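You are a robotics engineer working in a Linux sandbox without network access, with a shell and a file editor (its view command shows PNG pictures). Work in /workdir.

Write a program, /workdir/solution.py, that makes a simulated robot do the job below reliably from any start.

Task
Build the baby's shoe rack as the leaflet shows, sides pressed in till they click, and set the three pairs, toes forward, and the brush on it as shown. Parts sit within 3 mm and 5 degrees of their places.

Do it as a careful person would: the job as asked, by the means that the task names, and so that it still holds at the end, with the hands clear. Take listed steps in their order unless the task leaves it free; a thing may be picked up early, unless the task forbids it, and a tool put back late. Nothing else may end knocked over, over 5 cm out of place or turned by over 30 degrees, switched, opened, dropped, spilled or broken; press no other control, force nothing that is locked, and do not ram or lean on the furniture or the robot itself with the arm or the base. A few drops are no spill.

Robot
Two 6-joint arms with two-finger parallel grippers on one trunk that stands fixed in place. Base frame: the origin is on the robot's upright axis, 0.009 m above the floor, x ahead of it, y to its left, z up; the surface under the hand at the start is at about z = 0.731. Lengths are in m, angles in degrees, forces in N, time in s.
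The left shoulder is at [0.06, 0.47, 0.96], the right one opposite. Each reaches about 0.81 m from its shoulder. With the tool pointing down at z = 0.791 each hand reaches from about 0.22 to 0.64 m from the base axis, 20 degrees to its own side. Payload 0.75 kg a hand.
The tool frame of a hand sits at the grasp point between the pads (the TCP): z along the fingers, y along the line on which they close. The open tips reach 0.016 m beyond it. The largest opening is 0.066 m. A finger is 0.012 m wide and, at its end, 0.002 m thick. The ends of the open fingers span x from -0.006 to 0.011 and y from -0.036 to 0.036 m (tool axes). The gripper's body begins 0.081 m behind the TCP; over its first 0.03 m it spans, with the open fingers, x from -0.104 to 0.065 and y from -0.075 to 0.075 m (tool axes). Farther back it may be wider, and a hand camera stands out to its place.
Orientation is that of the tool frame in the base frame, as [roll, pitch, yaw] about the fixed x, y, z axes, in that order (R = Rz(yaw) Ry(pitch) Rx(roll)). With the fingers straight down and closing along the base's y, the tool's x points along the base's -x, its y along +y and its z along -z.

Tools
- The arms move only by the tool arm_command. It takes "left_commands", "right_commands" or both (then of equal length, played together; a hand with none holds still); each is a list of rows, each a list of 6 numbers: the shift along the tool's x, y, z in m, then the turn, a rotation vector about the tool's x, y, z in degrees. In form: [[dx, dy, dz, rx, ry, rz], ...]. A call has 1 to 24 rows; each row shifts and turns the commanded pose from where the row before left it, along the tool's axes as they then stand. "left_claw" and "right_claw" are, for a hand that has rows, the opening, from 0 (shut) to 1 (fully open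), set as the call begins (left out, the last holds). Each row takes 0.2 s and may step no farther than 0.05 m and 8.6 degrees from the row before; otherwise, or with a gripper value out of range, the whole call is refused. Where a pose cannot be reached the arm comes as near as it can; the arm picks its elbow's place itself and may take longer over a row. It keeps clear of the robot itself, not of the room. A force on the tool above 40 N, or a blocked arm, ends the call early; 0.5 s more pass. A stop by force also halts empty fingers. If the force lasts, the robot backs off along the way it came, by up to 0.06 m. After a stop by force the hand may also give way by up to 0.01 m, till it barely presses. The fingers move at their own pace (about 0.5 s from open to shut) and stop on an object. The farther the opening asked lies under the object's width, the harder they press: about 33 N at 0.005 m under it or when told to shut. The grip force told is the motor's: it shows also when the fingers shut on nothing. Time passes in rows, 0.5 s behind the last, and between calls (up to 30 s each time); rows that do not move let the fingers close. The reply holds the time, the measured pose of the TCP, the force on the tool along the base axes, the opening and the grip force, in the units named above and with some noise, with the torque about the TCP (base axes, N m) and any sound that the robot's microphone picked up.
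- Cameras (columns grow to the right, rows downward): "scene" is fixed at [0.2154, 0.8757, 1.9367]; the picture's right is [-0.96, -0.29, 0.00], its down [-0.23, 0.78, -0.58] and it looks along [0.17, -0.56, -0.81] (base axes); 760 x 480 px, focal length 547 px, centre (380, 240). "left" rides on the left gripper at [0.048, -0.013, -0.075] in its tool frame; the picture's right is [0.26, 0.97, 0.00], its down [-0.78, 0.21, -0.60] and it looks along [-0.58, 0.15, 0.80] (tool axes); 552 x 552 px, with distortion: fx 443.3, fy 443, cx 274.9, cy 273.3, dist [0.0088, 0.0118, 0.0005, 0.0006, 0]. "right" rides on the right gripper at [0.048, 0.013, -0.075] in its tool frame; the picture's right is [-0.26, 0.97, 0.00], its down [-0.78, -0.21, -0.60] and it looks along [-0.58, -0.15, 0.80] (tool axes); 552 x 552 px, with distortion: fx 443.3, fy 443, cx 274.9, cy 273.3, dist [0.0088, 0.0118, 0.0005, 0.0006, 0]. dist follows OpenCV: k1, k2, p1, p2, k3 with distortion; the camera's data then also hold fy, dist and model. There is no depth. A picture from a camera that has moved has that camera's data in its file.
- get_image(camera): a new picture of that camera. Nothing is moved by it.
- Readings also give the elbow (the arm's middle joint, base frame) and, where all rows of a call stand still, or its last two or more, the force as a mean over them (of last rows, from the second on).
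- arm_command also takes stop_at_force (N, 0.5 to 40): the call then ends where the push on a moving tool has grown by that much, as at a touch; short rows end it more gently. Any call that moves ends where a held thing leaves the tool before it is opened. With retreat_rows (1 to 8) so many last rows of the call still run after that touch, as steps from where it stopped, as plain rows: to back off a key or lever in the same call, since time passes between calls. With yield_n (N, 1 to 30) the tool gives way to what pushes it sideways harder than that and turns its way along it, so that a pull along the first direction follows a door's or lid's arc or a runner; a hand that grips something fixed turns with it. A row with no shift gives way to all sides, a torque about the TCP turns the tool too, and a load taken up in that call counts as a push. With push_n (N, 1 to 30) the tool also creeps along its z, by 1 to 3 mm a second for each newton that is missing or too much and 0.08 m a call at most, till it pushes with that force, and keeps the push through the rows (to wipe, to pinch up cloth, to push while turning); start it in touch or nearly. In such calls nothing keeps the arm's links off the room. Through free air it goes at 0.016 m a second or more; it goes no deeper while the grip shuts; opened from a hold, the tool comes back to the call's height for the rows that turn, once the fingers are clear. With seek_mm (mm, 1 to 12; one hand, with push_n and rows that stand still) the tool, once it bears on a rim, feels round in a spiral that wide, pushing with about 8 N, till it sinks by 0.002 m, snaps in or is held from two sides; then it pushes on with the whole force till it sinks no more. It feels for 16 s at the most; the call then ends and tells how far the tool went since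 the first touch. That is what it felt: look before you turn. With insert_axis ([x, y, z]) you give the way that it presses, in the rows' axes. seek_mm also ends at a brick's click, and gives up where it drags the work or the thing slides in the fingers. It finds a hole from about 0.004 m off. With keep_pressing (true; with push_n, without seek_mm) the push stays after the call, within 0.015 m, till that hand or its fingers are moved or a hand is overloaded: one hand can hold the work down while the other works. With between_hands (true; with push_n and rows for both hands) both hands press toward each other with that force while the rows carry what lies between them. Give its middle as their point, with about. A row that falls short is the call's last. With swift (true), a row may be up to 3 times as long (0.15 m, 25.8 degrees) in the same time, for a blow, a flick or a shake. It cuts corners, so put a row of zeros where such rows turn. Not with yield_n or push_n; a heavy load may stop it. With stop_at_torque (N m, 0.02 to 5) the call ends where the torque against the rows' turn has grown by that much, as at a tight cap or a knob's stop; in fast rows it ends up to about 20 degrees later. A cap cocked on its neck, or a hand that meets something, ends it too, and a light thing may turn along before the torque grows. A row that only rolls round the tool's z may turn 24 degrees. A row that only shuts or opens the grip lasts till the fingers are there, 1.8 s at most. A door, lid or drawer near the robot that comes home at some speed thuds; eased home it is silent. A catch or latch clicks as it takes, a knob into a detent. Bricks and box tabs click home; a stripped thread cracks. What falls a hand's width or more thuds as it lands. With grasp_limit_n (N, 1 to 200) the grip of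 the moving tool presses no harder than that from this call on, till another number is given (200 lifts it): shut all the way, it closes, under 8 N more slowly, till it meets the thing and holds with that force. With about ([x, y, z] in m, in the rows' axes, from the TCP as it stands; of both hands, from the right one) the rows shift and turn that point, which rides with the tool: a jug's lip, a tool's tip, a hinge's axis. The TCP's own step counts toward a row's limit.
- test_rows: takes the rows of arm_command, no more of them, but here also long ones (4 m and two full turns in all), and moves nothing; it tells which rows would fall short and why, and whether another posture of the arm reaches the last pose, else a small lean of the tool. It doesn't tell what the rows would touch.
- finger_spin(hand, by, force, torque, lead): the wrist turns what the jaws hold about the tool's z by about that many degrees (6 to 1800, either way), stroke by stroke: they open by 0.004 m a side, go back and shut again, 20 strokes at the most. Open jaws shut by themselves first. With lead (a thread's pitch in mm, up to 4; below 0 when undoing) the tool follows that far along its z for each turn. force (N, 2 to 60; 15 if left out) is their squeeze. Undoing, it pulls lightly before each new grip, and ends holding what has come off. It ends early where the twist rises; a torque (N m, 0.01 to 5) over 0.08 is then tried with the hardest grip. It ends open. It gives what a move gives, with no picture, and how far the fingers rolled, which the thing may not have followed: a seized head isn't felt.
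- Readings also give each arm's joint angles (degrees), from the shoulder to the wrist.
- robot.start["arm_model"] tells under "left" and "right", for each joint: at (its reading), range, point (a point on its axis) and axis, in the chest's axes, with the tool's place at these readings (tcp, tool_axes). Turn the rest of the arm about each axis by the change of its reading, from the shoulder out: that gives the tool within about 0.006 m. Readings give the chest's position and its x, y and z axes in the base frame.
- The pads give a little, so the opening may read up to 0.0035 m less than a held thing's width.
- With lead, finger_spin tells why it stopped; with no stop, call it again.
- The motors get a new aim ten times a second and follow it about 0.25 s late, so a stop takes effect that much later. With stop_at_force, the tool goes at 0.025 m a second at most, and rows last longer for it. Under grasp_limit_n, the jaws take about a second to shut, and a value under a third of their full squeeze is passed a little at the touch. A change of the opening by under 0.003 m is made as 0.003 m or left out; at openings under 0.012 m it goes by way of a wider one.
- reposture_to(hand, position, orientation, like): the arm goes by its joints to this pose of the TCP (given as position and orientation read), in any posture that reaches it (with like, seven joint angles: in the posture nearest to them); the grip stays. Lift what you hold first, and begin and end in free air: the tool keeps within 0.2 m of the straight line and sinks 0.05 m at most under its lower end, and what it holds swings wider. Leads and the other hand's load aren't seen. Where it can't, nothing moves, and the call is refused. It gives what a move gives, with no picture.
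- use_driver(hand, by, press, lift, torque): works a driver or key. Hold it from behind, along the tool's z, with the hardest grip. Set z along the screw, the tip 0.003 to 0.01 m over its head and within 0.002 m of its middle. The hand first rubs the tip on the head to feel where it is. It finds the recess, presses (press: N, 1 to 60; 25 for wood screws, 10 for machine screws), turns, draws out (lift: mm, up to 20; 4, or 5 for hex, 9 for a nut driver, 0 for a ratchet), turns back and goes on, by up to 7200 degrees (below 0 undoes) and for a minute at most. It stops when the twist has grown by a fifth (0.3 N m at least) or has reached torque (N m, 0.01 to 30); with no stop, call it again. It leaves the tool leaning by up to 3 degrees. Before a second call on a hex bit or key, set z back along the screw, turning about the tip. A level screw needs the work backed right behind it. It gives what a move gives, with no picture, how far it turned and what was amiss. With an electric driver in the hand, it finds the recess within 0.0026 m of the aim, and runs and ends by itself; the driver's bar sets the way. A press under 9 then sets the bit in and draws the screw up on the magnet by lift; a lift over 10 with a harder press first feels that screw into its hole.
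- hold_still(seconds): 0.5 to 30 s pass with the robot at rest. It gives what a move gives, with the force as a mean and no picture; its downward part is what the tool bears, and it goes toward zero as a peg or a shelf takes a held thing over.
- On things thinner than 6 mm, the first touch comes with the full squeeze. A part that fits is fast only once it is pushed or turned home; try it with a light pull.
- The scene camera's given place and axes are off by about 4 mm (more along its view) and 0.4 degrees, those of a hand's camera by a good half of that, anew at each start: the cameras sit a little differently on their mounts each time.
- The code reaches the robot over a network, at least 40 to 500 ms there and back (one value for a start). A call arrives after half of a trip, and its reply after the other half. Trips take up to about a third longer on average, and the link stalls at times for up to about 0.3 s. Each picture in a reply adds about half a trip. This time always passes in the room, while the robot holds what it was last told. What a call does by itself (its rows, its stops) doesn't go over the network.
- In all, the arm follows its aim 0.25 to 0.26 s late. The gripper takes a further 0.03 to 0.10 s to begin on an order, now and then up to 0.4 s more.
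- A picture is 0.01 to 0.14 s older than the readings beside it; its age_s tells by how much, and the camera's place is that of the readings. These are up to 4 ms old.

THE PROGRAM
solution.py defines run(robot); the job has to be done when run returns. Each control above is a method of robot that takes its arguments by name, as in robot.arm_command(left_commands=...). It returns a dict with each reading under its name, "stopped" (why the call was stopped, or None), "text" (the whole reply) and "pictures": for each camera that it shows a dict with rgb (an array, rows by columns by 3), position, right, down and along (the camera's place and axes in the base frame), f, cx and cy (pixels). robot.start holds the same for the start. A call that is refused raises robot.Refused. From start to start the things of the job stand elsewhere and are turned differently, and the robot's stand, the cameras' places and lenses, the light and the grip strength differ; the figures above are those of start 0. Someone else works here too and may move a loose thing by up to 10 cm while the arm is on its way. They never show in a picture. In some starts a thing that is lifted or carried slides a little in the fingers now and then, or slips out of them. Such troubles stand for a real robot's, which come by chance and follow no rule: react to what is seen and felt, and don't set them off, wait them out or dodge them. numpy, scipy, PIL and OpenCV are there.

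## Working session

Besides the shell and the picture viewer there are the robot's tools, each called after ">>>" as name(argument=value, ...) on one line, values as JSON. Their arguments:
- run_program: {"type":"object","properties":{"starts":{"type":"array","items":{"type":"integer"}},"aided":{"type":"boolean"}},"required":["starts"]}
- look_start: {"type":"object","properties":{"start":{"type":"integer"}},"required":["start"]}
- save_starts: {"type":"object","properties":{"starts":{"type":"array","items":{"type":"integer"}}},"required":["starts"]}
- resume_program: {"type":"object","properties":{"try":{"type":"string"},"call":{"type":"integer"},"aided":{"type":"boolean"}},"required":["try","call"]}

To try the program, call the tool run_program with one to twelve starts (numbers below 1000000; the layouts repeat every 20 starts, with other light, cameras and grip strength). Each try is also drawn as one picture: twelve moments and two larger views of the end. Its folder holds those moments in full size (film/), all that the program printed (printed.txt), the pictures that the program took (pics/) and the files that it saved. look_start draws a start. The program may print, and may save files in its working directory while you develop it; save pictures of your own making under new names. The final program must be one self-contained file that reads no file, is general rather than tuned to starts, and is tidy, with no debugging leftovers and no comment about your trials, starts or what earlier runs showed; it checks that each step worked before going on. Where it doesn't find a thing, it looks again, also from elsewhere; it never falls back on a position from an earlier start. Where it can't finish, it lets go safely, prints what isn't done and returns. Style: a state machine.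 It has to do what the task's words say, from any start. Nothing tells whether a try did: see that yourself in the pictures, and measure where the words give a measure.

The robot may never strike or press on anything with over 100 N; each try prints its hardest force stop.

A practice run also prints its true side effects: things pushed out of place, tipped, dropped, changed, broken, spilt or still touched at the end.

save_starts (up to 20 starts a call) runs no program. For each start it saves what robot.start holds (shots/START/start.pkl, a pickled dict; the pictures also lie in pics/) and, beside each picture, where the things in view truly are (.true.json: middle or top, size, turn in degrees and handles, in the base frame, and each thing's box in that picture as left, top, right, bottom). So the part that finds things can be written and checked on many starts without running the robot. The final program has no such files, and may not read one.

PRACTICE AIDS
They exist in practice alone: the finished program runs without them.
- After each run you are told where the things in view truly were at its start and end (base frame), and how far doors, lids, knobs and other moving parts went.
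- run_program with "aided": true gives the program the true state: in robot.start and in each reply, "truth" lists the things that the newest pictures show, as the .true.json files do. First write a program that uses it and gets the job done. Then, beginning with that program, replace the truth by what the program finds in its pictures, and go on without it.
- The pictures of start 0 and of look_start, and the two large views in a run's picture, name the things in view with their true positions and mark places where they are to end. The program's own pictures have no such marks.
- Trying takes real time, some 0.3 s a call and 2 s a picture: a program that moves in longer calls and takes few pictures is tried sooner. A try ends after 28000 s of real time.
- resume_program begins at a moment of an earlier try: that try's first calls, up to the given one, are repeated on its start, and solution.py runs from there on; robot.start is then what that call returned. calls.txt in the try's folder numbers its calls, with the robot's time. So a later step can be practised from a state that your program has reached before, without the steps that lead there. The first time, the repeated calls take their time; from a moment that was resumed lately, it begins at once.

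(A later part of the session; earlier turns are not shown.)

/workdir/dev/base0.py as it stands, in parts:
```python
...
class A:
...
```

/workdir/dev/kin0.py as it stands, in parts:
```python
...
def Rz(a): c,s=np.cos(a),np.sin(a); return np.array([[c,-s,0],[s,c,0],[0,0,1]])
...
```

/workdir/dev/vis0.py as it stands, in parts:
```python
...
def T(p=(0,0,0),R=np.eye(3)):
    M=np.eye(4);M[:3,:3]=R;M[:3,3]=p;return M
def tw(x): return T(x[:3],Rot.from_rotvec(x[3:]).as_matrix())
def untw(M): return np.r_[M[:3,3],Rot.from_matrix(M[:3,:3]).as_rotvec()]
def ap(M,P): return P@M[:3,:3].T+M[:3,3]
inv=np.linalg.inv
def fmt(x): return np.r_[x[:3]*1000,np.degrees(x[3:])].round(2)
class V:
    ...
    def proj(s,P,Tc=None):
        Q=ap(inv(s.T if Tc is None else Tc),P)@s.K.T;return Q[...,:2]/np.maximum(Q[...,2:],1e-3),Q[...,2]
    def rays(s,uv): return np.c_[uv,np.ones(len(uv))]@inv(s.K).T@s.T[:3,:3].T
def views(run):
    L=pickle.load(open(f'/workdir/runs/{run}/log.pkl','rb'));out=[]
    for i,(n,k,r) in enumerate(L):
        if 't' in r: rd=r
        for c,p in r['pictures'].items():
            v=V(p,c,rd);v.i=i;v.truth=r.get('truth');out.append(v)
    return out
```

View /workdir/pics/m.png

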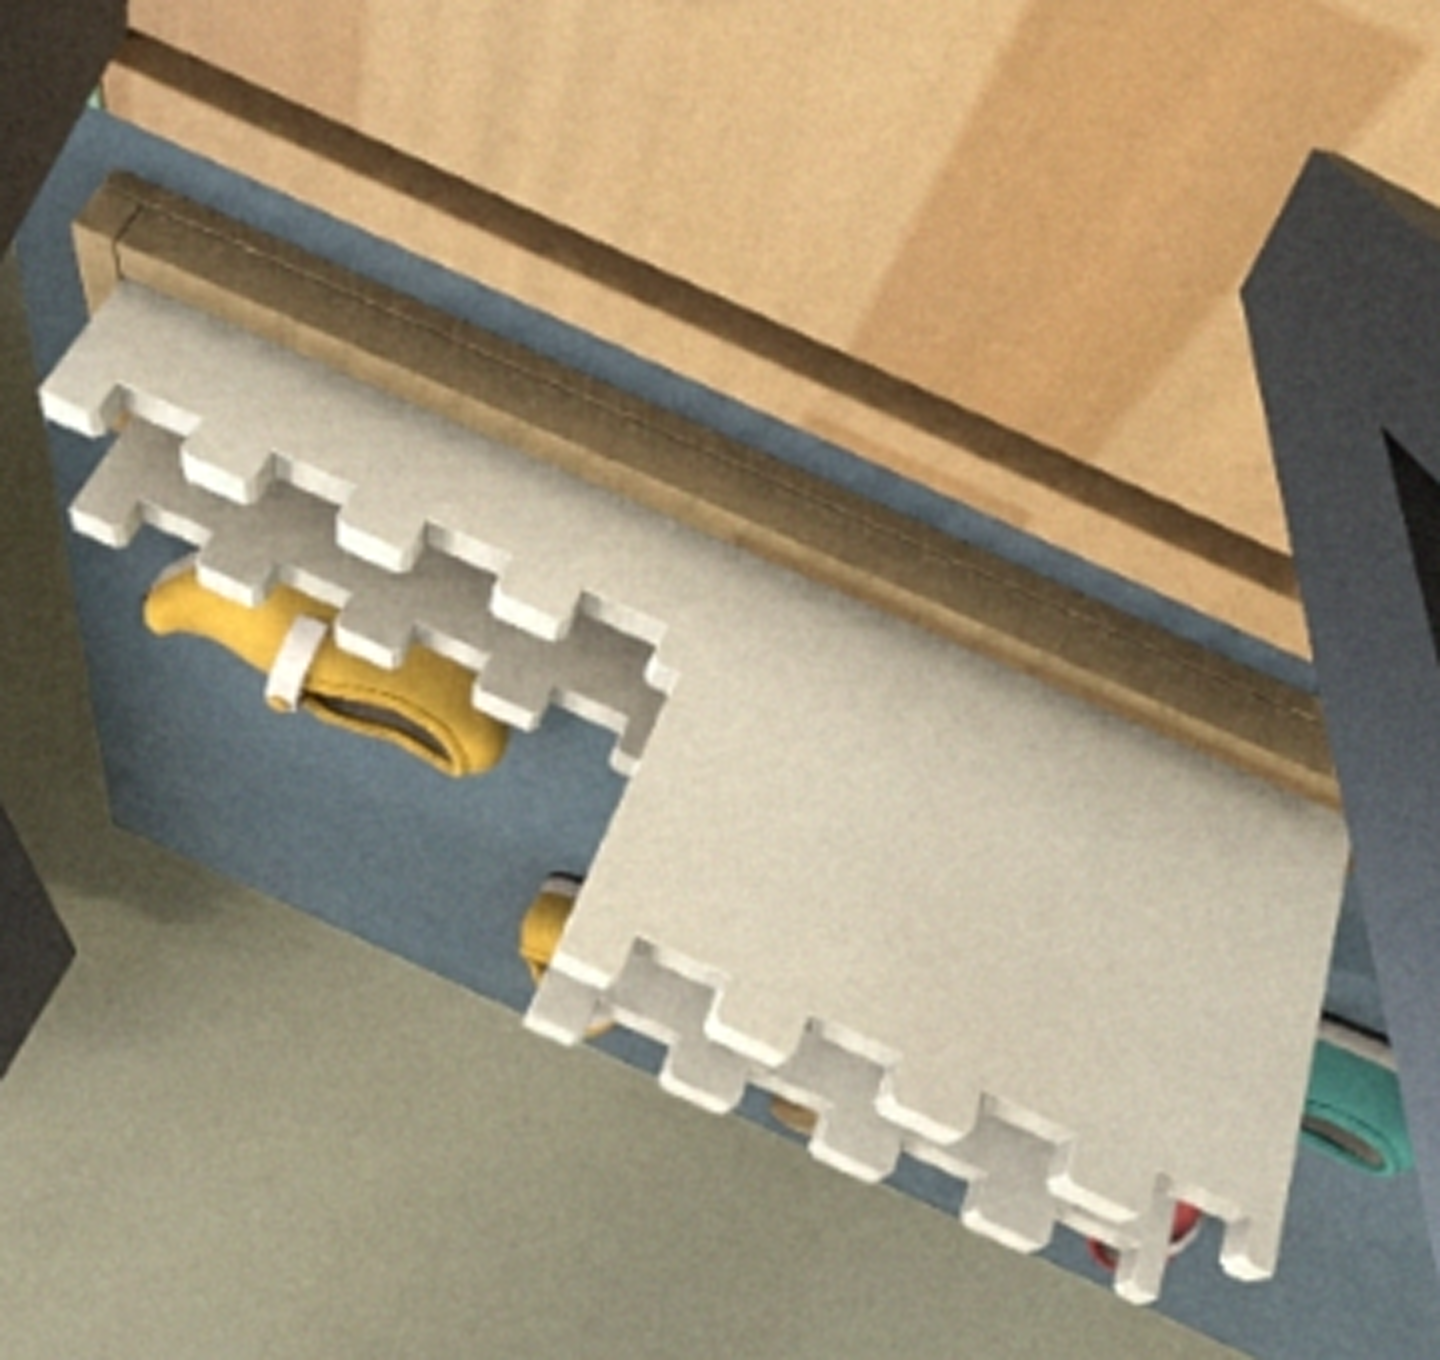

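```bash
cd /workdir/dev; cat > geo0.py <<'E'
from vis0 import *
TABLE,WOOD,GREEN,WHITE,DARK,OAK,BLACK=range(7)
G0=dict(gw=5.8,gl=131,gz=6,gs=131,nw=8.7,nd=10,lo=42,hw=39,hl=139,hh=20,hs=25,hz=8,bw=6,bd=5)
def bx(x0,x1,y0,y1,z0,z1,m): return [x0,y0,z0,x1,y1,z1,m]
NOTCH=[-110,-78,-46,-14,20,52,84,116]
def models(g):
    g=type('G',(),g);M={}
    M['plinth']=[bx(-125,125,-140,-g.gs,0,16,GREEN),bx(-125,125,g.gl,140,0,16,WOOD),bx(-105+g.gw,105-g.gw,-g.gs,g.gl,0,16,WOOD),bx(-125,-105-g.gw,-g.gs,g.gl,0,16,WOOD),bx(105+g.gw,125,-g.gs,g.gl,0,16,WOOD)]+[bx(s-g.gw,s+g.gw,-g.gs,g.gl,0,15.99,DARK) for s in(-105,105)]
    e=[-130]+[y+s*g.nw for y in NOTCH for s in(-1,1)]+[130]
    S=[bx(-5,5,-130,0,0,g.lo-g.nd,WHITE),bx(-5,5,0,130,0,95-g.nd,WHITE)]
    for a,b in zip(e[::2],e[1::2]):
        if a<0: S.append(bx(-5,5,a,min(b,0),g.lo-g.nd,g.lo,WHITE))
        if b>0: S.append(bx(-5,5,max(a,0),b,95-g.nd,95,WHITE))
    M['side']=S
    M['holder']=[bx(-g.hw,g.hw,-g.hl,g.hl,0,g.hh,OAK)]
    for n,h,m in(('slat',16,WOOD),('rail',32,GREEN)):
        M[n]=[bx(-125,125,-8,8,g.bd,h,m),bx(-105+g.bw,105-g.bw,-8,8,0,g.bd,m),bx(-125,-105-g.bw,-8,8,0,g.bd,m),bx(105+g.bw,125,-8,8,0,g.bd,m)]
    return {k:np.array(v,float)*([1e-3]*6+[1]) for k,v in M.items()}
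def samples(B,step=0.003):
    out=[]
    for i,b in enumerate(B):
        for ax in range(3):
            n=max(1,int((b[3+ax]-b[ax])/step))
            for s in(0,1):
                for t in(0,1):
                    for k in range(n):
                        f=np.zeros(3);f[ax]=(k+.5)/n;f[(ax+1)%3]=s;f[(ax+2)%3]=t;out.append([i,ax,*f])
    return np.array(out)
def spts(B,S): b=B[S[:,0].astype(int)];return b[:,:3]+(b[:,3:6]-b[:,:3])*S[:,2:]
def cast(o,D,parts,M):
    t=np.full(len(D),9.);mat=np.zeros(len(D),int);nrm=np.full(len(D),-1)
    for j,(k,P) in enumerate(parts):
        B=M[k];oo=ap(inv(P),o);d=D@P[:3,:3];iv=1/np.where(abs(d)<1e-9,1e-9,d)
        a=(B[None,:,:3]-oo)*iv[:,None];b=(B[None,:,3:6]-oo)*iv[:,None]
        n3=np.minimum(a,b);n=n3.max(2);f=np.maximum(a,b).min(2);n=np.where((n<f)&(n>0),n,9.)
        i=n.argmin(1);r=np.arange(len(D));h=n[r,i]<t
        t[h]=n[r,i][h];mat[h]=B[i,6][h];nrm[h]=(n3[r,i].argmax(1)+3*j)[h]
    return t,mat,nrm
def fingers(v):
    m=np.zeros((552,552),np.uint8)
    for P in([[0,128],[132,122],[132,185],[0,425]],[[415,195],[552,262],[552,552],[450,552],[390,243]]):
        P=np.array(P)
        if v.name=='right': P[:,0]=545-P[:,0];P[P[:,0]==545,0]=552
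        cv2.fillPoly(m,[P],1)
    return cv2.dilate(m,np.ones((7,7)))>0
def visible(v,parts,M,SS):
    out=[]
    for j,(k,P) in enumerate(parts):
        S=SS[k];X=ap(P,spts(M[k],S));uv,z=v.proj(X);uv2,_=v.proj(X+1e-4*P[:3,S[:,1].astype(int)].T)
        d=uv2-uv;l=np.linalg.norm(d,axis=1);ok=(z>.02)&(uv>6).all(1)&(uv<545).all(1)&(l>0.3*1e-4*443/z)
        ok[ok]&=~v.mask[uv[ok,1].astype(int),uv[ok,0].astype(int)]
        i=np.where(ok)[0]
        if not len(i): continue
        n=np.c_[-d[i,1],d[i,0]]/l[i,None]
        ta,ma,na=cast(v.T[:3,3],v.rays(uv[i]-.02*n),parts,M);tb,mb,nb=cast(v.T[:3,3],v.rays(uv[i]+.02*n),parts,M)
        _,ma2,_=cast(v.T[:3,3],v.rays(uv[i]-3*n),parts,M);_,mb2,_=cast(v.T[:3,3],v.rays(uv[i]+3*n),parts,M)
        g=(abs(np.minimum(ta,tb)-z[i])<3e-4)&((ma!=mb)|((na!=nb)&(ma==WHITE)))&(ma==ma2)&(mb==mb2)
        out.append((j,i[g],uv[i[g]],n[g],ma[g],mb[g]))
    return out
def search(v,uv,n,rng):
    s=np.arange(-rng-2,rng+2.1,.5);t=np.c_[n[:,1],-n[:,0]]
    pr=0
    for a in(-1.5,0,1.5):
        Q=(uv+a*t)[:,None]+s[None,:,None]*n[:,None];pr=pr+cv2.remap(v.f,Q[...,0].astype('f4'),Q[...,1].astype('f4'),cv2.INTER_LINEAR)/3
    g=np.linalg.norm(gaussian_filter1d(pr,1.6,axis=1,order=1),axis=2)[:,3:-3];s=s[3:-3]
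    pk=(g[:,1:-1]>g[:,:-2])&(g[:,1:-1]>=g[:,2:]);sc=np.where(pk,np.sqrt(g[:,1:-1])*np.exp(-.5*(s[1:-1]/rng)**2),0);k=sc.argmax(1)+1;r=np.arange(len(k))
    a,b,c=g[r,k-1],g[r,k],g[r,k+1]
    return s[k]+.25*(a-c)/np.minimum(a-2*b+c,-1e-9),sc.max(1)>1.0
def prep(v):
    v.mask=fingers(v);L=cv2.cvtColor(v.rgb.astype('f4')/255,cv2.COLOR_RGB2Lab);v.lab=L;v.f=L*np.array([1,2,2],'f4')
def coarse(v,parts,M):
    L=cv2.resize(v.lab,(92,92),interpolation=cv2.INTER_AREA);fg=np.clip((L[...,2]+0)/4,-1,1)*(~cv2.resize(v.mask.astype('u1'),(92,92)).astype(bool))
    yy,xx=np.mgrid[-10:102,-10:102];best=(-1e9,);T0=v.T.copy()
    for a in np.radians([-6,-4,-2,0,2,4,6]):
        v.T=T0@T(R=Rz(a));_,m,_=cast(v.T[:3,3],v.rays(np.c_[xx.ravel(),yy.ravel()]*6+2.5),parts,M)
        r=cv2.matchTemplate((m.reshape(112,112)>0).astype('f4')-.35,fg.astype('f4'),cv2.TM_CCORR);_,s,_,l=cv2.minMaxLoc(r)
        if s>best[0]: best=(s,v.T@tw([0,0,0,-(l[1]-10)*6/443/1.1,(l[0]-10)*6/443/1.1,0]))
    v.T=best[1]
def draw(v,parts,M,SS,sc=1):
    im=cv2.resize(v.rgb[:,:,::-1],None,fx=sc,fy=sc,interpolation=cv2.INTER_CUBIC)
    for j,i,uv,n,ma,mb in visible(v,parts,M,SS):
        for p in uv: cv2.circle(im,(int((p[0]+.5)*sc),int((p[1]+.5)*sc)),1,(0,0,255),-1)
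    return im
E
cat > t2.py <<'E'
from geo0 import *
vs=views('004_start0');g=dict(G0);M=models(g);SS={k:samples(B) for k,B in M.items()}
parts=[]
for t in vs[0].truth:
    k={'rack plinth':'plinth','rack slat':'slat','heel rail':'rail'}.get(t['name'])
    if k: parts.append([k,T([*t['centre'][:2],0.731],Rz(np.radians(t['yaw'])))])
sc=vs[3]
for uv in [(368,197),(469,231),(473,208)]:
    r=sc.rays(np.array([uv]))[0];print(sc.T[:3,3]+r*(0.745-sc.T[2,3])/r[2])
H=T([0.385,-0.077,0.731],Rz(np.radians(-90)))
parts+=[['holder',H],['side',H@T([-.025,0,.008])],['side',H@T([.025,0,.008])]]
use=[vs[i] for i in(4,9,12,15,16,17)]
ims=[]
for v in use:
    prep(v);coarse(v,parts,M);print(fmt(untw(inv(v.T0)@v.T)));ims.append(draw(v,parts,M,SS))
cv2.imwrite('../pics/m.png',np.vstack([np.hstack(ims[:3]),np.hstack(ims[3:])]))
E
time python3 t2.py
```

```text
[ 0.5351 -0.0764  0.745 ]
[ 0.2368 -0.0404  0.745 ]
[ 0.2418 -0.1225  0.745 ]
[-0.    0.    0.   -4.26  1.34  2.  ]
[ 0.   -0.   -0.    6.68  7.42  5.98]
[ 0.   -0.    0.   -1.56  4.18  4.  ]
[-0.    0.    0.   -2.29  4.86  4.  ]
[ 0.    0.    0.   -0.04  2.12  2.  ]
[0.   0.   0.   2.05 3.56 2.  ]
real	0m4.522s
user	0m4.450s
sys	0m0.308s
```

View /workdir/pics/m.png

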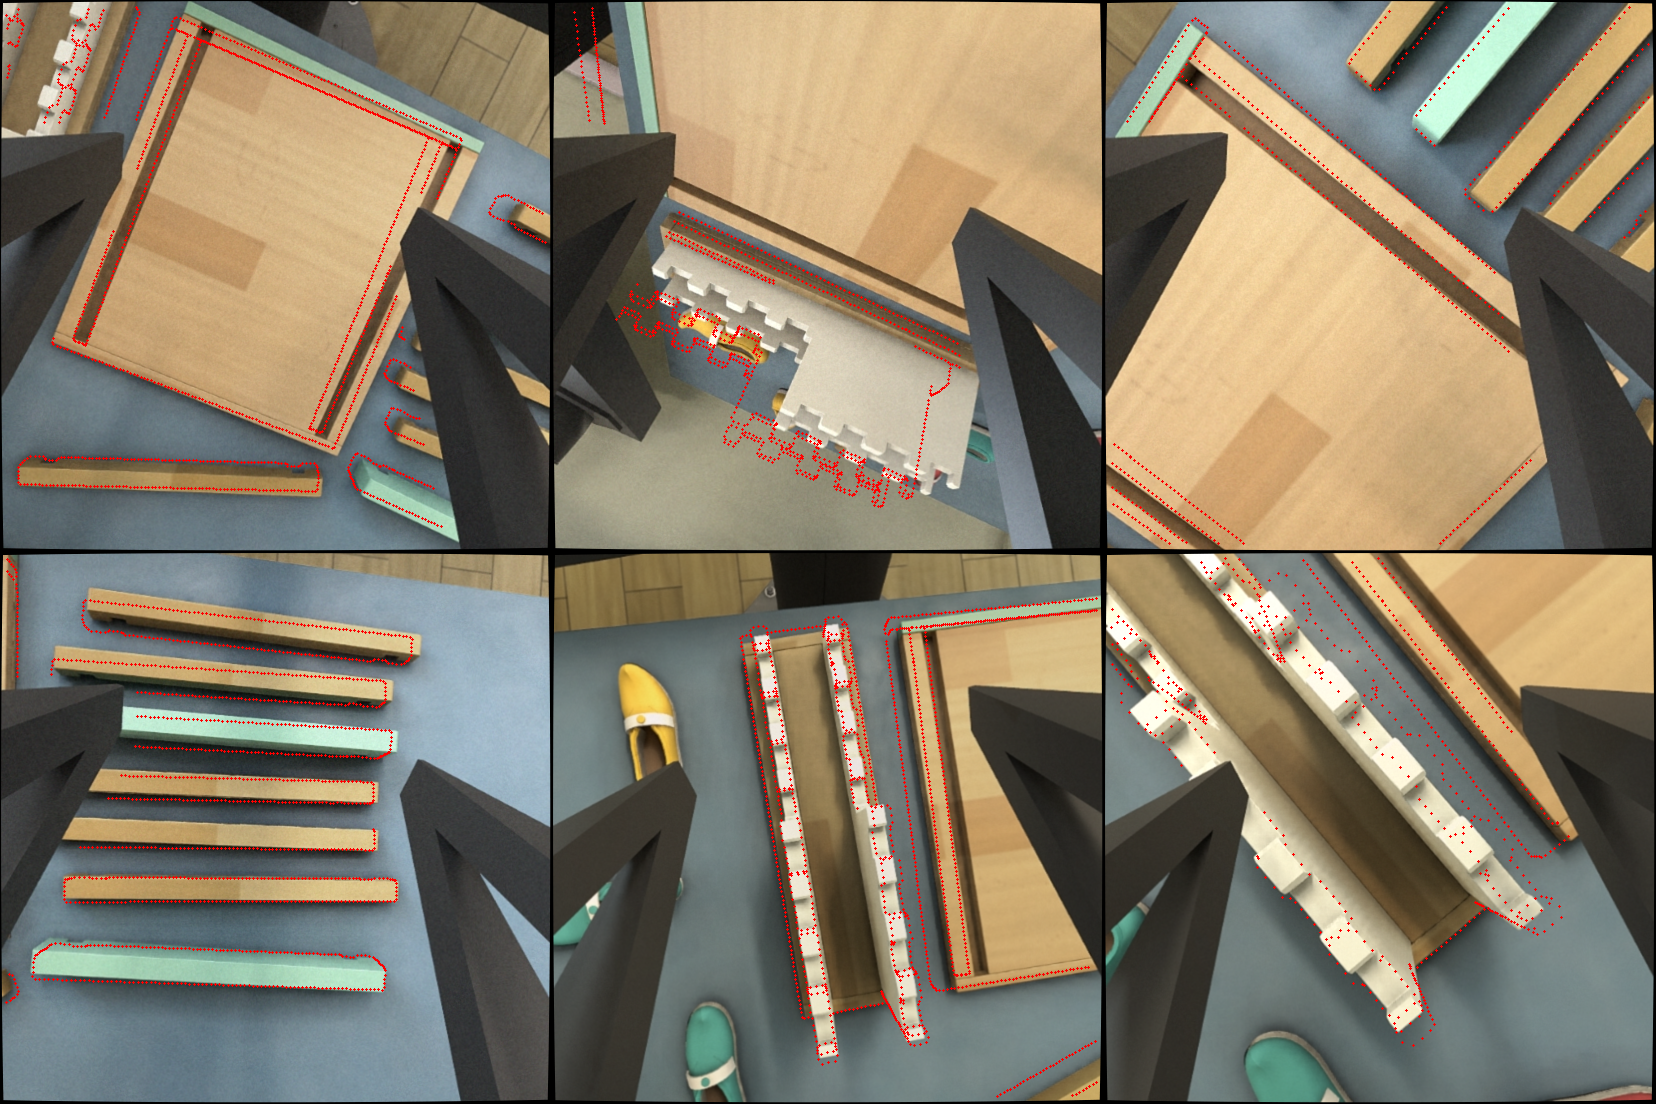

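```bash
cd /workdir/dev; cat >> geo0.py <<'E'
from scipy.optimize import least_squares
def fitcam(v,parts,M,SS,rngs=(14,10,6,4,3),sig=(.02,.1)):
    Tp=v.T.copy()
    for rng in rngs:
        X=[];N=[];U=[]
        for j,i,uv,n,ma,mb in visible(v,parts,M,SS):
            if not len(i): continue
            d,ok=search(v,uv,n,rng);k,P=parts[j];X.append(ap(P,spts(M[k],SS[k][i[ok]])));N.append(n[ok]);U.append((uv+d[:,None]*n)[ok])
        X,N,U=map(np.concatenate,(X,N,U));T1=v.T.copy()
        f=lambda x:np.r_[((v.proj(X,T1@tw(x))[0]-U)*N).sum(1),untw(inv(Tp)@T1@tw(x))/np.repeat(sig,3)*rng]
        r=least_squares(f,np.zeros(6),loss='cauchy',f_scale=rng/5);v.T=T1@tw(r.x)
    return len(X),np.median(abs(r.fun))
def pnp(v,X,U):
    T1=v.T.copy();r=least_squares(lambda x:np.r_[(v.proj(X,T1@tw(x))[0]-U).ravel(),x/np.repeat((.02,.1),3)],np.zeros(6));v.T=T1@tw(r.x)
E
cat > t2.py <<'E'
from geo0 import *
vs=views('004_start0');g=dict(G0);M=models(g);SS={k:samples(B) for k,B in M.items()}
parts=[]
for t in vs[0].truth:
    k={'rack plinth':'plinth','rack slat':'slat','heel rail':'rail'}.get(t['name'])
    if k: parts.append([k,T([*t['centre'][:2],0.731],Rz(np.radians(t['yaw'])))])
PL=parts[0][1];pl=lambda *P:ap(PL,np.array(P)/1000)
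pick={4:(pl([-125,-140,16],[-125,140,16],[125,140,16],[125,-131,16]),[[484,143],[336,456],[51,341],[183,11]]),
16:(pl([125,-140,16],[125,140,16],[99,131,16],[99,-131,16]),[[351,69],[407,440],[437,423],[384,78]]),
5:(pl([-125,-140,16],[-125,-131,16],[-99,-131,16]),[[226,146],[250,165],[204,230]]),
6:(pl([-125,140,16],[-111,131,16],[-99,131,16]),[[278,407],[245,365],[208,351]]),
7:(pl([-125,140,16],[-111,131,16],[-99,131,16]),[[305,372],[286,352],[262,351]]),
8:(pl([-125,140,16],[-111,131,16],[-99,131,16]),[[346,330],[308,317],[276,319]]),
12:(pl([-125,-140,16],[-111,-131,16],[-99,-131,16],[-125,140,16]),[[86,21],[86,60],[71,83],[524,383]]),
}
mount={v.name:inv(v.tool)@v.T0 for v in vs[1:3]}
ims=[]
for i in list(pick)+[15]:
    v=vs[i];prep(v)
    if i in pick: pnp(v,pick[i][0],np.array(pick[i][1]))
    else: coarse(v,parts,M)
    q=fitcam(v,parts,M,SS,(20,14,10,6,4,3));m=mount[v.name];A=v.T0@inv(m);B=v.T@inv(m)
    print(i,v.name,q,'tool',fmt(untw(inv(A)@B)),'base',fmt(np.r_[B[:3,3]-A[:3,3],untw(B@inv(A))[3:]]),np.degrees(v.q));ims.append(draw(v,parts,M,SS))
cv2.imwrite('../pics/m.png',cv2.resize(np.vstack([np.hstack(ims[:4]),np.hstack(ims[4:])]),None,fx=.7,fy=.7,interpolation=cv2.INTER_AREA))
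pickle.dump({i:vs[i].T for i in list(pick)+[15]},open('poses4.pkl','wb'))
E
time python3 t2.py
```

```text
4 left (1338, np.float64(0.3571550774673796)) tool [-7.82 -8.03 14.38 -3.37 -5.67 -1.19] base [ -0.44 -10.4  -14.97   4.35  -5.1   -0.24] [-35.6  40.6  43.1 -33.4 115.1 -52.1]
16 right (666, np.float64(0.26331025694357874)) tool [-1.53  3.72 -6.75 -1.38  1.03  2.92] base [ 4.98  3.18  5.17 -0.75  1.57 -2.91] [ 38.4  50.3  33.2  31.8 119.4  40.3]
5 left (297, np.float64(0.3567409080363932)) tool [-6.26  2.78 -1.   -9.06 -1.67  1.43] base [ 4.83 -3.66 -3.35  0.96 -6.85 -6.26] [-48.3  37.1  95.9  -0.2  85.   14.2]
6 left (294, np.float64(0.6232602329222243)) tool [-3.69  1.29 12.64 -6.45 -5.68  0.15] base [ -4.48  -1.14 -12.4    6.02  -5.24  -3.18] [-21.3  64.   40.9 -24.4 103.8 -28. ]
7 left (353, np.float64(0.7045815152956059)) tool [  8.78 -11.63 -11.62  -5.28  -4.26  -0.84] base [ -2.81 -16.06   9.04   5.75  -3.02  -2.13] [-36.7  62.9  40.6   1.  102.2 -47.4]
8 left (346, np.float64(0.344386486459621)) tool [-0.41 -5.57 -3.43 -5.02 -3.02  5.57] base [-0.78 -5.55  3.4   3.85 -4.06 -5.83] [-31.9  39.3  84.3  -1.1  59.4 -17.2]
12 left (627, np.float64(0.5284529798366013)) tool [-7.36  6.96 -0.43 -6.69  2.71  1.57] base [ 8.48 -3.42 -4.39  3.8  -4.22 -4.71] [-35.2  34.2  78.   -2.2  96.3  31.4]
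15 left (1050, np.float64(0.3534200652603121)) tool [-3.69  3.46  3.95 -6.69 -1.67 -1.36] base [ 0.92  2.54 -5.82  5.67 -3.09 -2.78] [ -7.7  33.6  61.4  -6.2 123.4   3.2]
real	0m3.756s
user	0m3.855s
sys	0m0.152s
```

View /workdir/pics/m.png

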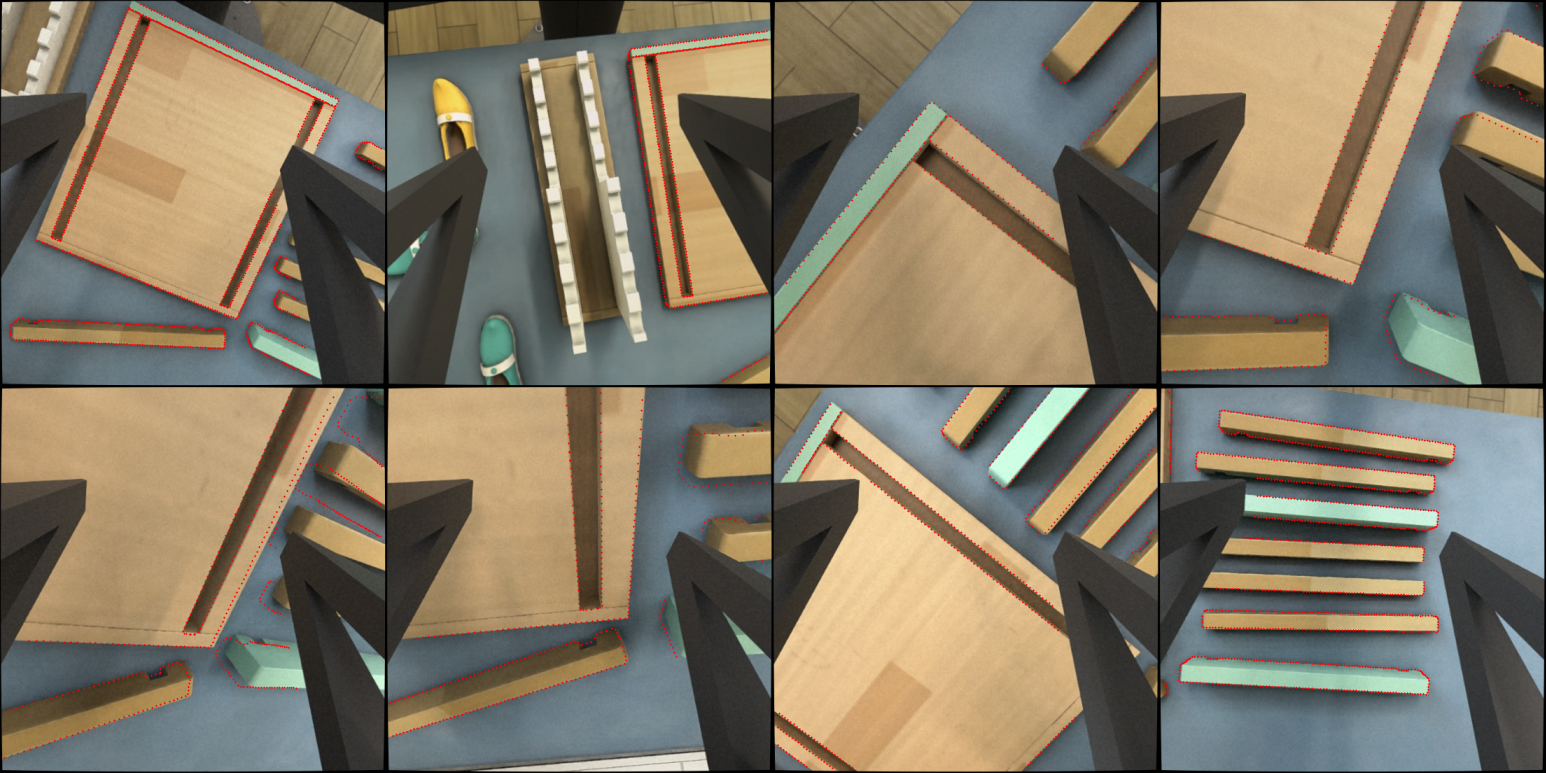

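```bash
cd /workdir/dev; cat >> geo0.py <<'E'
def bundle(vs,parts,g,free,SS,rngs,sig=(.02,.1),fixed=(0,),verbose=True):
    nv=len(vs);npart=len(parts);n=6*nv+6*npart+len(free)
    for rng in rngs:
        M=models(g);Md=[models({**g,k:g[k]+1e-3}) for k in free];obs=[]
        for a,v in enumerate(vs):
            for j,i,uv,nn,ma,mb in visible(v,parts,M,SS):
                if not len(i): continue
                d,ok=search(v,uv,nn,rng);obs.append((a,j,i[ok],nn[ok],(uv+d[:,None]*nn)[ok]))
        for it in range(4):
            M=models(g);Md=[models({**g,k:g[k]+1e-3}) for k in free]
            H=np.zeros((n,n));b=np.zeros(n);res=[[] for _ in vs]
            for a,j,i,N,U in obs:
                v=vs[a];k,P=parts[j];X=spts(M[k],SS[k][i]);f=lambda Tc,P,X:((v.proj(ap(P,X),Tc)[0]-U)*N).sum(1)
                r=f(v.T,P,X);E=np.eye(6)*1e-6
                J=np.array([(f(v.T@tw(e),P,X)-r)/1e-6 for e in E]+[(f(v.T,P@tw(e),X)-r)/1e-6 for e in E]+[(f(v.T,P,spts(m[k],SS[k][i]))-r)/1e-3 for m in Md]).T
                idx=np.r_[6*a+np.arange(6),6*nv+6*j+np.arange(6),6*nv+6*npart+np.arange(len(free))].astype(int);w=1/(1+(r/(rng/5))**2)
                H[np.ix_(idx,idx)]+=J.T@(J*w[:,None]);b[idx]+=J.T@(w*r);res[a]+=list(r)
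            for a,v in enumerate(vs):
                s=slice(6*a,6*a+6);W=np.diag((rng*2/np.repeat(sig,3))**2);H[s,s]+=W;b[s]+=W@untw(inv(v.Tp)@v.T)
            for j,(k,P) in enumerate(parts):
                s=slice(6*nv+6*j,6*nv+6*j+6);H[s,s]+=np.diag([1e16]*6 if j in fixed else [1e4,1e4,1e16,1e16,1e3 if k=='side' else 1e16,1e2])
            H[np.arange(n-len(free),n),np.arange(n-len(free),n)]+=1
            x=-np.linalg.solve(H,b)
            for a,v in enumerate(vs): v.T=v.T@tw(x[6*a:6*a+6]);v.res=np.array(res[a]);v.H=H[6*a:6*a+6,6*a:6*a+6]
            for j,p in enumerate(parts): p[1]=p[1]@tw(x[6*nv+6*j:6*nv+6*j+6])
            for k,d in zip(free,x[n-len(free):]): g[k]+=d
        if verbose: print(rng,{k:round(float(g[k]),2) for k in free},[round(float(np.median(abs(v.res))),2) for v in vs])
def report(v,m):
    A=v.T0@inv(m);B=v.T@inv(m)
    print(v.i,v.name,len(v.res),'tool',fmt(untw(inv(A)@B)),'base',fmt(np.r_[B[:3,3]-A[:3,3],untw(B@inv(A))[3:]]),np.degrees(v.q))
E
cat > t3.py <<'E'
from geo0 import *
vs=views('004_start0');g=dict(G0);g['lo']=40;M=models(g);SS={k:samples(B) for k,B in M.items()}
parts=[]
for t in vs[0].truth:
    k={'rack plinth':'plinth','rack slat':'slat','heel rail':'rail'}.get(t['name'])
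    if k: parts.append([k,T([*t['centre'][:2],0.731],Rz(np.radians(t['yaw'])))])
mount={v.name:inv(v.tool)@v.T0 for v in vs[1:3]}
P=pickle.load(open('poses4.pkl','rb'));del P[7]
v=vs[16];v.T=P[16]
def onz(uv,z): r=v.rays(np.array([uv]))[0];return v.T[:3,3]+r*(z-v.T[2,3])/r[2]
c=[onz(u,.751) for u in[(191,92),(296,76),(252,466)]];ce=(c[1]+c[2])/2;d=c[2]-c[0];print(ce,np.linalg.norm(d),np.linalg.norm(c[1]-c[0]))
H=T([*ce[:2],0.731],Rz(np.arctan2(d[1],d[0])-np.pi/2))
parts+=[['holder',H],['side',H@T([-.025,0,.008])],['side',H@T([.025,0,.008])]]
use=[1,2,4,5,6,7,8,9,10,11,12,13,14,15,16,17,18,19,20]
for i in use:
    v=vs[i];prep(v);m=mount[v.name];A=v.T0@inv(m)
    e={'left':[2,-2,-3,4.3,-4.2,-3.5],'right':[4,3,4,-.75,1.5,-2.9]}[v.name]
    v.Tp=T(A[:3,3]+np.array(e[:3])/1000,Rot.from_rotvec(np.radians(e[3:])).as_matrix()@A[:3,:3])@m
    v.T=P.get(i,v.Tp)
bundle([vs[i] for i in(4,15,16,12)],parts,g,[],SS,(8,5,3))
S1,S2,HH=parts[-2][1],parts[-1][1],parts[-3][1];f=lambda S,*P:ap(S,np.array(P)/1000)
pnp(vs[9],np.r_[f(S1,[-5,-130,40],[-5,0,95],[-5,130,95])],np.array([[100.5,266.2],[228.2,408],[408.7,483.7]]))
pnp(vs[10],f(S1,[-5,0,95],[-5,130,95],[-5,0,40]),np.array([[51,347],[348,536],[146,240]]))
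pnp(vs[11],f(S1,[-5,-130,40],[-5,-130,12]),np.array([[151,350],[144,296]]))
pnp(vs[20],f(S2,[5,0,95],[5,130,95],[5,-130,40]),np.array([[358,261],[289,445],[340,56]]))
for i in use:
    if i not in (4,15,16,12): fitcam(vs[i],parts,M,SS,(20,14,10,6),sig=(.005,.02))
U=[vs[i] for i in use]
bundle(U,parts,g,['gw','gl','gs','nw','nd','lo','hw','hl','hh','bw','bd'],SS,(10,7,5,3,3,2))
for v in U: report(v,mount[v.name])
for k,Q in parts: print(k,fmt(untw(Q)),fmt(untw(inv(parts[-3][1])@Q)) if k=='side' else '')
ims=[draw(vs[i],parts,models(g),SS) for i in (9,10,11,17,19,20)]
cv2.imwrite('../pics/m.png',np.vstack([np.hstack(ims[:3]),np.hstack(ims[3:])]))
pickle.dump(({i:vs[i].T for i in use},parts,g),open('ba4.pkl','wb'))
E
time python3 t3.py
```

```text
[ 0.3829 -0.087   0.751 ] 0.27738060894145616 0.07912469822815932
8 {} [0.33, 0.19, 0.4, 0.53]
5 {} [0.33, 0.14, 0.38, 0.52]
3 {} [0.31, 0.13, 0.36, 0.49]
10 {'gw': 5.52, 'gl': 130.74, 'gs': 130.84, 'nw': 8.73, 'nd': 8.66, 'lo': 38.91, 'hw': 39.95, 'hl': 139.98, 'hh': 18.08, 'bw': 6.14, 'bd': 8.39} [0.27, 0.21, 0.14, 0.31, 0.3, 0.24, 0.26, 0.56, 0.69, 0.47, 0.14, 0.5, 0.32, 0.25, 0.27, 0.24, 0.61, 0.32, 1.51]
7 {'gw': 5.52, 'gl': 130.66, 'gs': 130.84, 'nw': 8.74, 'nd': 8.33, 'lo': 38.18, 'hw': 39.95, 'hl': 140.06, 'hh': 17.93, 'bw': 6.18, 'bd': 8.39} [0.18, 0.18, 0.11, 0.24, 0.27, 0.2, 0.27, 0.48, 0.71, 0.39, 0.12, 0.35, 0.3, 0.19, 0.2, 0.18, 0.58, 0.21, 1.12]
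5 {'gw': 5.52, 'gl': 130.64, 'gs': 130.82, 'nw': 8.72, 'nd': 8.14, 'lo': 37.72, 'hw': 40.0, 'hl': 140.18, 'hh': 17.5, 'bw': 6.2, 'bd': 8.35} [0.18, 0.16, 0.12, 0.21, 0.26, 0.18, 0.27, 0.33, 0.69, 0.34, 0.11, 0.23, 0.24, 0.16, 0.18, 0.15, 0.51, 0.19, 0.99]
3 {'gw': 5.51, 'gl': 130.62, 'gs': 130.82, 'nw': 8.7, 'nd': 8.0, 'lo': 37.44, 'hw': 40.08, 'hl': 140.36, 'hh': 17.1, 'bw': 6.23, 'bd': 8.35} [0.17, 0.15, 0.12, 0.17, 0.25, 0.16, 0.25, 0.26, 0.55, 0.34, 0.08, 0.17, 0.21, 0.15, 0.17, 0.15, 0.45, 0.17, 0.74]
3 {'gw': 5.52, 'gl': 130.62, 'gs': 130.82, 'nw': 8.65, 'nd': 7.93, 'lo': 37.29, 'hw': 40.13, 'hl': 140.44, 'hh': 16.89, 'bw': 6.23, 'bd': 8.35} [0.17, 0.15, 0.12, 0.16, 0.25, 0.16, 0.25, 0.26, 0.47, 0.33, 0.08, 0.17, 0.21, 0.15, 0.17, 0.16, 0.42, 0.16, 0.75]
2 {'gw': 5.51, 'gl': 130.61, 'gs': 130.84, 'nw': 8.61, 'nd': 7.91, 'lo': 37.23, 'hw': 40.16, 'hl': 140.49, 'hh': 16.74, 'bw': 6.25, 'bd': 8.37} [0.15, 0.14, 0.12, 0.15, 0.22, 0.14, 0.22, 0.24, 0.38, 0.32, 0.07, 0.16, 0.19, 0.14, 0.16, 0.15, 0.36, 0.14, 0.58]
0 right 421 tool [ 0.65  4.75 -4.97 -0.8   0.93  3.71] base [-0.59  4.84  4.89  0.72  0.86 -3.74] [46.9 31.6 63.1  0.1 86.9 46.5]
0 left 921 tool [-3.07  0.17 -3.08 -5.63 -4.36  3.23] base [ 3.13  0.13  3.03  5.55 -4.34 -3.38] [-21.3   0.1 100.6  -0.   80.6 -21.2]
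36 left 1451 tool [-6.63 -6.1  14.86 -3.02 -5.92 -1.04] base [ -2.    -8.68 -14.92   4.02  -5.4   -0.12] [-35.6  40.6  43.1 -33.4 115.1 -52.1]
38 left 302 tool [-9.13  4.23  0.21 -7.86  0.5   1.99] base [ 6.5  -4.49 -6.23  2.18 -4.61 -6.31] [-48.3  37.1  95.9  -0.2  85.   14.2]
40 left 352 tool [-3.55  1.77 12.19 -5.76 -5.18  0.32] base [ -4.41  -0.59 -12.02   5.29  -4.82  -2.96] [-21.3  64.   40.9 -24.4 103.8 -28. ]
42 left 422 tool [-1.82 -4.57  0.39 -3.28 -6.77  0.7 ] base [ 2.15 -3.75 -2.37  3.69 -5.39 -3.8 ] [-36.7  62.9  40.6   1.  102.2 -47.4]
44 left 382 tool [-2.1  -4.79 -0.44 -4.99 -3.66  5.41] base [ 0.9  -5.16  0.32  3.67 -4.68 -5.68] [-31.9  39.3  84.3  -1.1  59.4 -17.2]
46 left 950 tool [ 5.12  0.7  12.3  -2.78  6.04  4.71] base [ -3.9   -1.21 -12.7    4.68  -4.67  -4.76] [-27.9  26.2  97.  -37.3  65.8  75.7]
48 left 383 tool [ 8.18 -1.81 12.32 -4.68  6.6   3.15] base [ -8.47  -0.68 -12.24   5.98  -5.6   -2.89] [-34.   55.2  59.1 -47.1  71.8  64.6]
50 left 488 tool [-12.11  -5.57   5.24  -1.32   2.28   8.01] base [ -9.23 -10.89  -1.16   2.44  -5.6   -5.81] [-52.2  28.7 107.3 -35.9  20.9  90.5]
52 left 599 tool [-5.5   3.59  2.58 -7.46  1.9   1.11] base [ 3.77 -2.57 -5.39  3.55 -5.36 -4.38] [-35.2  34.2  78.   -2.2  96.3  31.4]
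54 left 223 tool [-0.   -2.46 -4.81 -4.93 -0.02  7.04] base [-1.02 -2.35  4.76  5.33 -1.32 -6.61] [  4.3  24.9 108.9  -1.1  41.7  20. ]
56 left 207 tool [-1.84 -4.26 -1.67 -4.68 -4.46  4.55] base [ 1.41 -4.51  1.42  3.97 -4.75 -4.92] [-29.7  48.4  65.1   1.1  69.7 -23.5]
58 left 1052 tool [-1.23 -1.81  5.19 -7.33 -1.74 -2.28] base [-2.61 -2.07 -4.55  6.72 -3.3  -2.44] [ -7.7  33.6  61.4  -6.2 123.4   3.2]
61 right 1191 tool [ 2.74  6.05 -4.96 -1.03  0.24  3.26] base [ 0.32  4.89  6.69 -1.16  0.78 -3.13] [ 38.4  50.3  33.2  31.8 119.4  40.3]
63 right 563 tool [ 4.58  5.2  -5.68 -0.99  0.26  3.76] base [ 1.41  3.87  7.96 -0.93  1.3  -3.56] [33.3 58.6 37.3 34.3 97.  56.3]
65 right 530 tool [ 1.33 -1.26 -3.88 -1.91 -0.2   2.23] base [ 2.24  0.37  3.64 -0.16  0.23 -2.93] [ 57.2  55.5  48.1   3.4 114.8  -8.9]
67 right 895 tool [ 0.28 -1.66 -1.55 -1.11  0.96  3.98] base [ 0.46 -1.15  1.92  0.82  0.41 -4.15] [ 71.3  32.1  93.2 -10.   66.6  45.2]
69 right 975 tool [-0.73 -5.41 -8.51 -0.75 -3.04  2.94] base [ 8.16 -5.95  0.59  0.4   1.51 -4.01] [  6.2  31.7  98.3  40.8  91.  -63.9]
plinth [389. 115. 731.   0.  -0. -92.] 
slat [301.18 421.33 731.    -0.    -0.   -94.82] 
slat [340.24 398.02 731.    -0.     0.   -93.52] 
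slat [422.1  386.2  731.     0.    -0.   -92.38] 
rail [382.25 395.21 731.    -0.     0.   -93.68] 
slat [458.44 386.14 731.    -0.    -0.   -92.93] 
slat [500.05 402.6  731.     0.    -0.   -92.22] 
slat [602.37 114.85 731.    -0.     0.   107.7 ] 
rail [556.26 386.09 731.     0.    -0.   -96.14] 
holder [381.23 -87.11 731.    -0.     0.   -90.74] 
side [381.09 -62.91 739.01  -0.69  -0.68 -90.7 ] [-24.19  -0.45   8.01   0.    -0.87   0.04]
side [ 380.23 -111.4   739.     -0.84   -0.83  -90.62] [24.3  -0.69  8.    0.   -1.06  0.12]
real	0m15.879s
user	0m15.938s
sys	0m0.176s
```

View /workdir/pics/m.png

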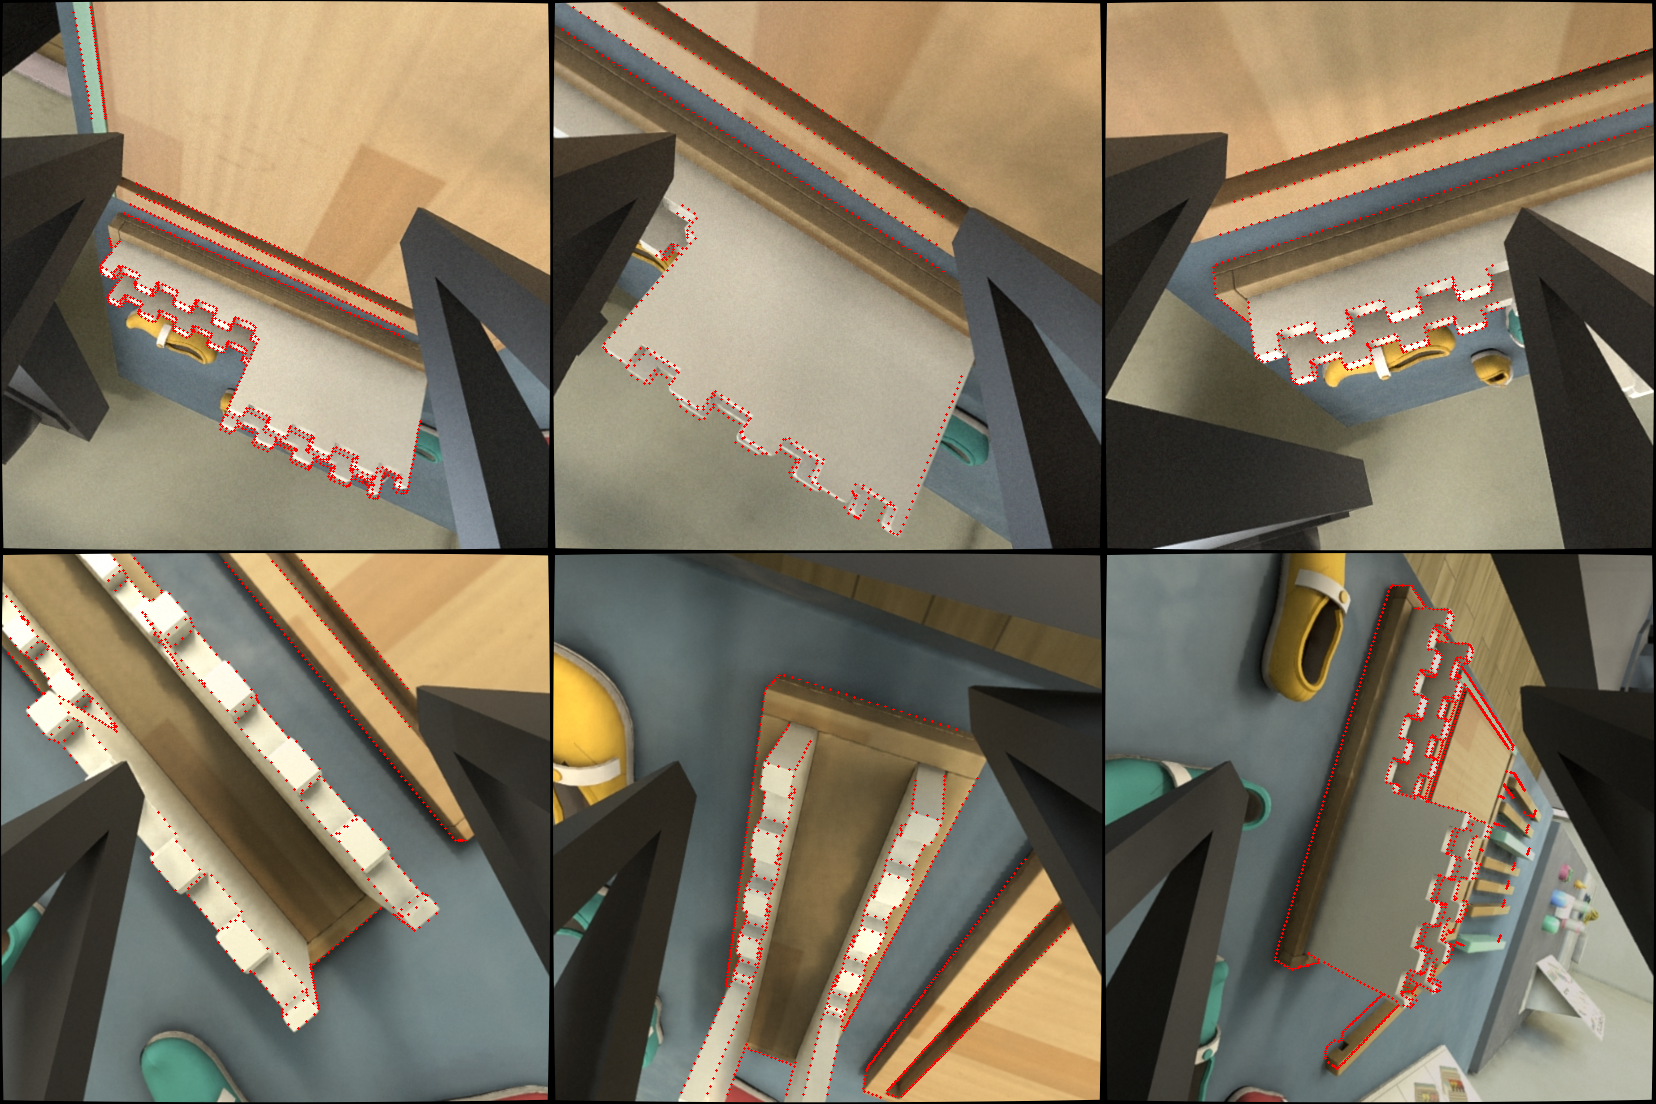

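```bash
cd /workdir/dev; sed -i 's/,0,.008\])/,0,.005])/g; s/^for v in U: report.*//' t3.py; cat >> t3.py <<'E'
def face(v,P,o,a,b,w,h,s=12):
    yy,xx=np.mgrid[0:h*s,0:w*s]/s;X=(np.array(o)+xx[...,None]*np.array(a)+yy[...,None]*np.array(b))/1000
    uv,_=v.proj(ap(P,X));im=cv2.remap(v.rgb[:,:,::-1],uv[...,0].astype('f4'),uv[...,1].astype('f4'),cv2.INTER_CUBIC)
    for x in range(0,w,1): cv2.line(im,(x*s,0),(x*s,5 if x%5 else 12),(0,0,255))
    for y in range(0,h,1): cv2.line(im,(0,y*s),(5 if y%5 else 12,y*s),(0,0,255))
    return im
A=face(vs[10],parts[-2][1],[-5,-5,100],[0,1,0],[0,0,-1],105,20)
A2=face(vs[11],parts[-2][1],[-5,-135,45],[0,1,0],[0,0,-1],105,20)
B=np.hstack([face(vs[13],parts[8][1],[-130,-8,18],[1,0,0],[0,0,-1],35,20),face(vs[8],parts[7][1],[95,8,18],[1,0,0],[0,0,-1],35,20),face(vs[6],parts[0][1],[-130,140,16],[1,0,0],[0,-1,0],35,20)])
cv2.imwrite('../pics/m.png',np.vstack([A,A2,B]))
E
python3 t3.py | tail -13
```

```text
2 {'gw': 5.51, 'gl': 130.6, 'gs': 130.84, 'nw': 8.56, 'nd': 7.85, 'lo': 39.79, 'hw': 39.96, 'hl': 139.94, 'hh': 16.41, 'bw': 6.25, 'bd': 8.38} [0.14, 0.14, 0.12, 0.15, 0.22, 0.14, 0.22, 0.19, 0.24, 0.28, 0.07, 0.16, 0.18, 0.14, 0.17, 0.22, 0.41, 0.13, 0.64]
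plinth [389. 115. 731.   0.   0. -92.] 
slat [301.18 421.32 731.    -0.     0.   -94.81] 
slat [340.24 398.01 731.    -0.     0.   -93.52] 
slat [422.1  386.19 731.     0.    -0.   -92.38] 
rail [382.25 395.19 731.    -0.    -0.   -93.68] 
slat [458.44 386.14 731.    -0.    -0.   -92.93] 
slat [500.05 402.59 731.     0.    -0.   -92.22] 
slat [602.36 114.86 731.    -0.     0.   107.71] 
rail [556.25 386.08 731.     0.    -0.   -96.15] 
holder [381.56 -86.87 731.    -0.     0.   -90.65] 
side [381.83 -62.91 736.    -0.36  -0.35 -90.64] [-23.96  -0.     5.    -0.    -0.45   0.01]
side [ 381.15 -110.97  736.     -0.2    -0.2   -90.58] [24.1  -0.14  5.   -0.   -0.25  0.07]
```

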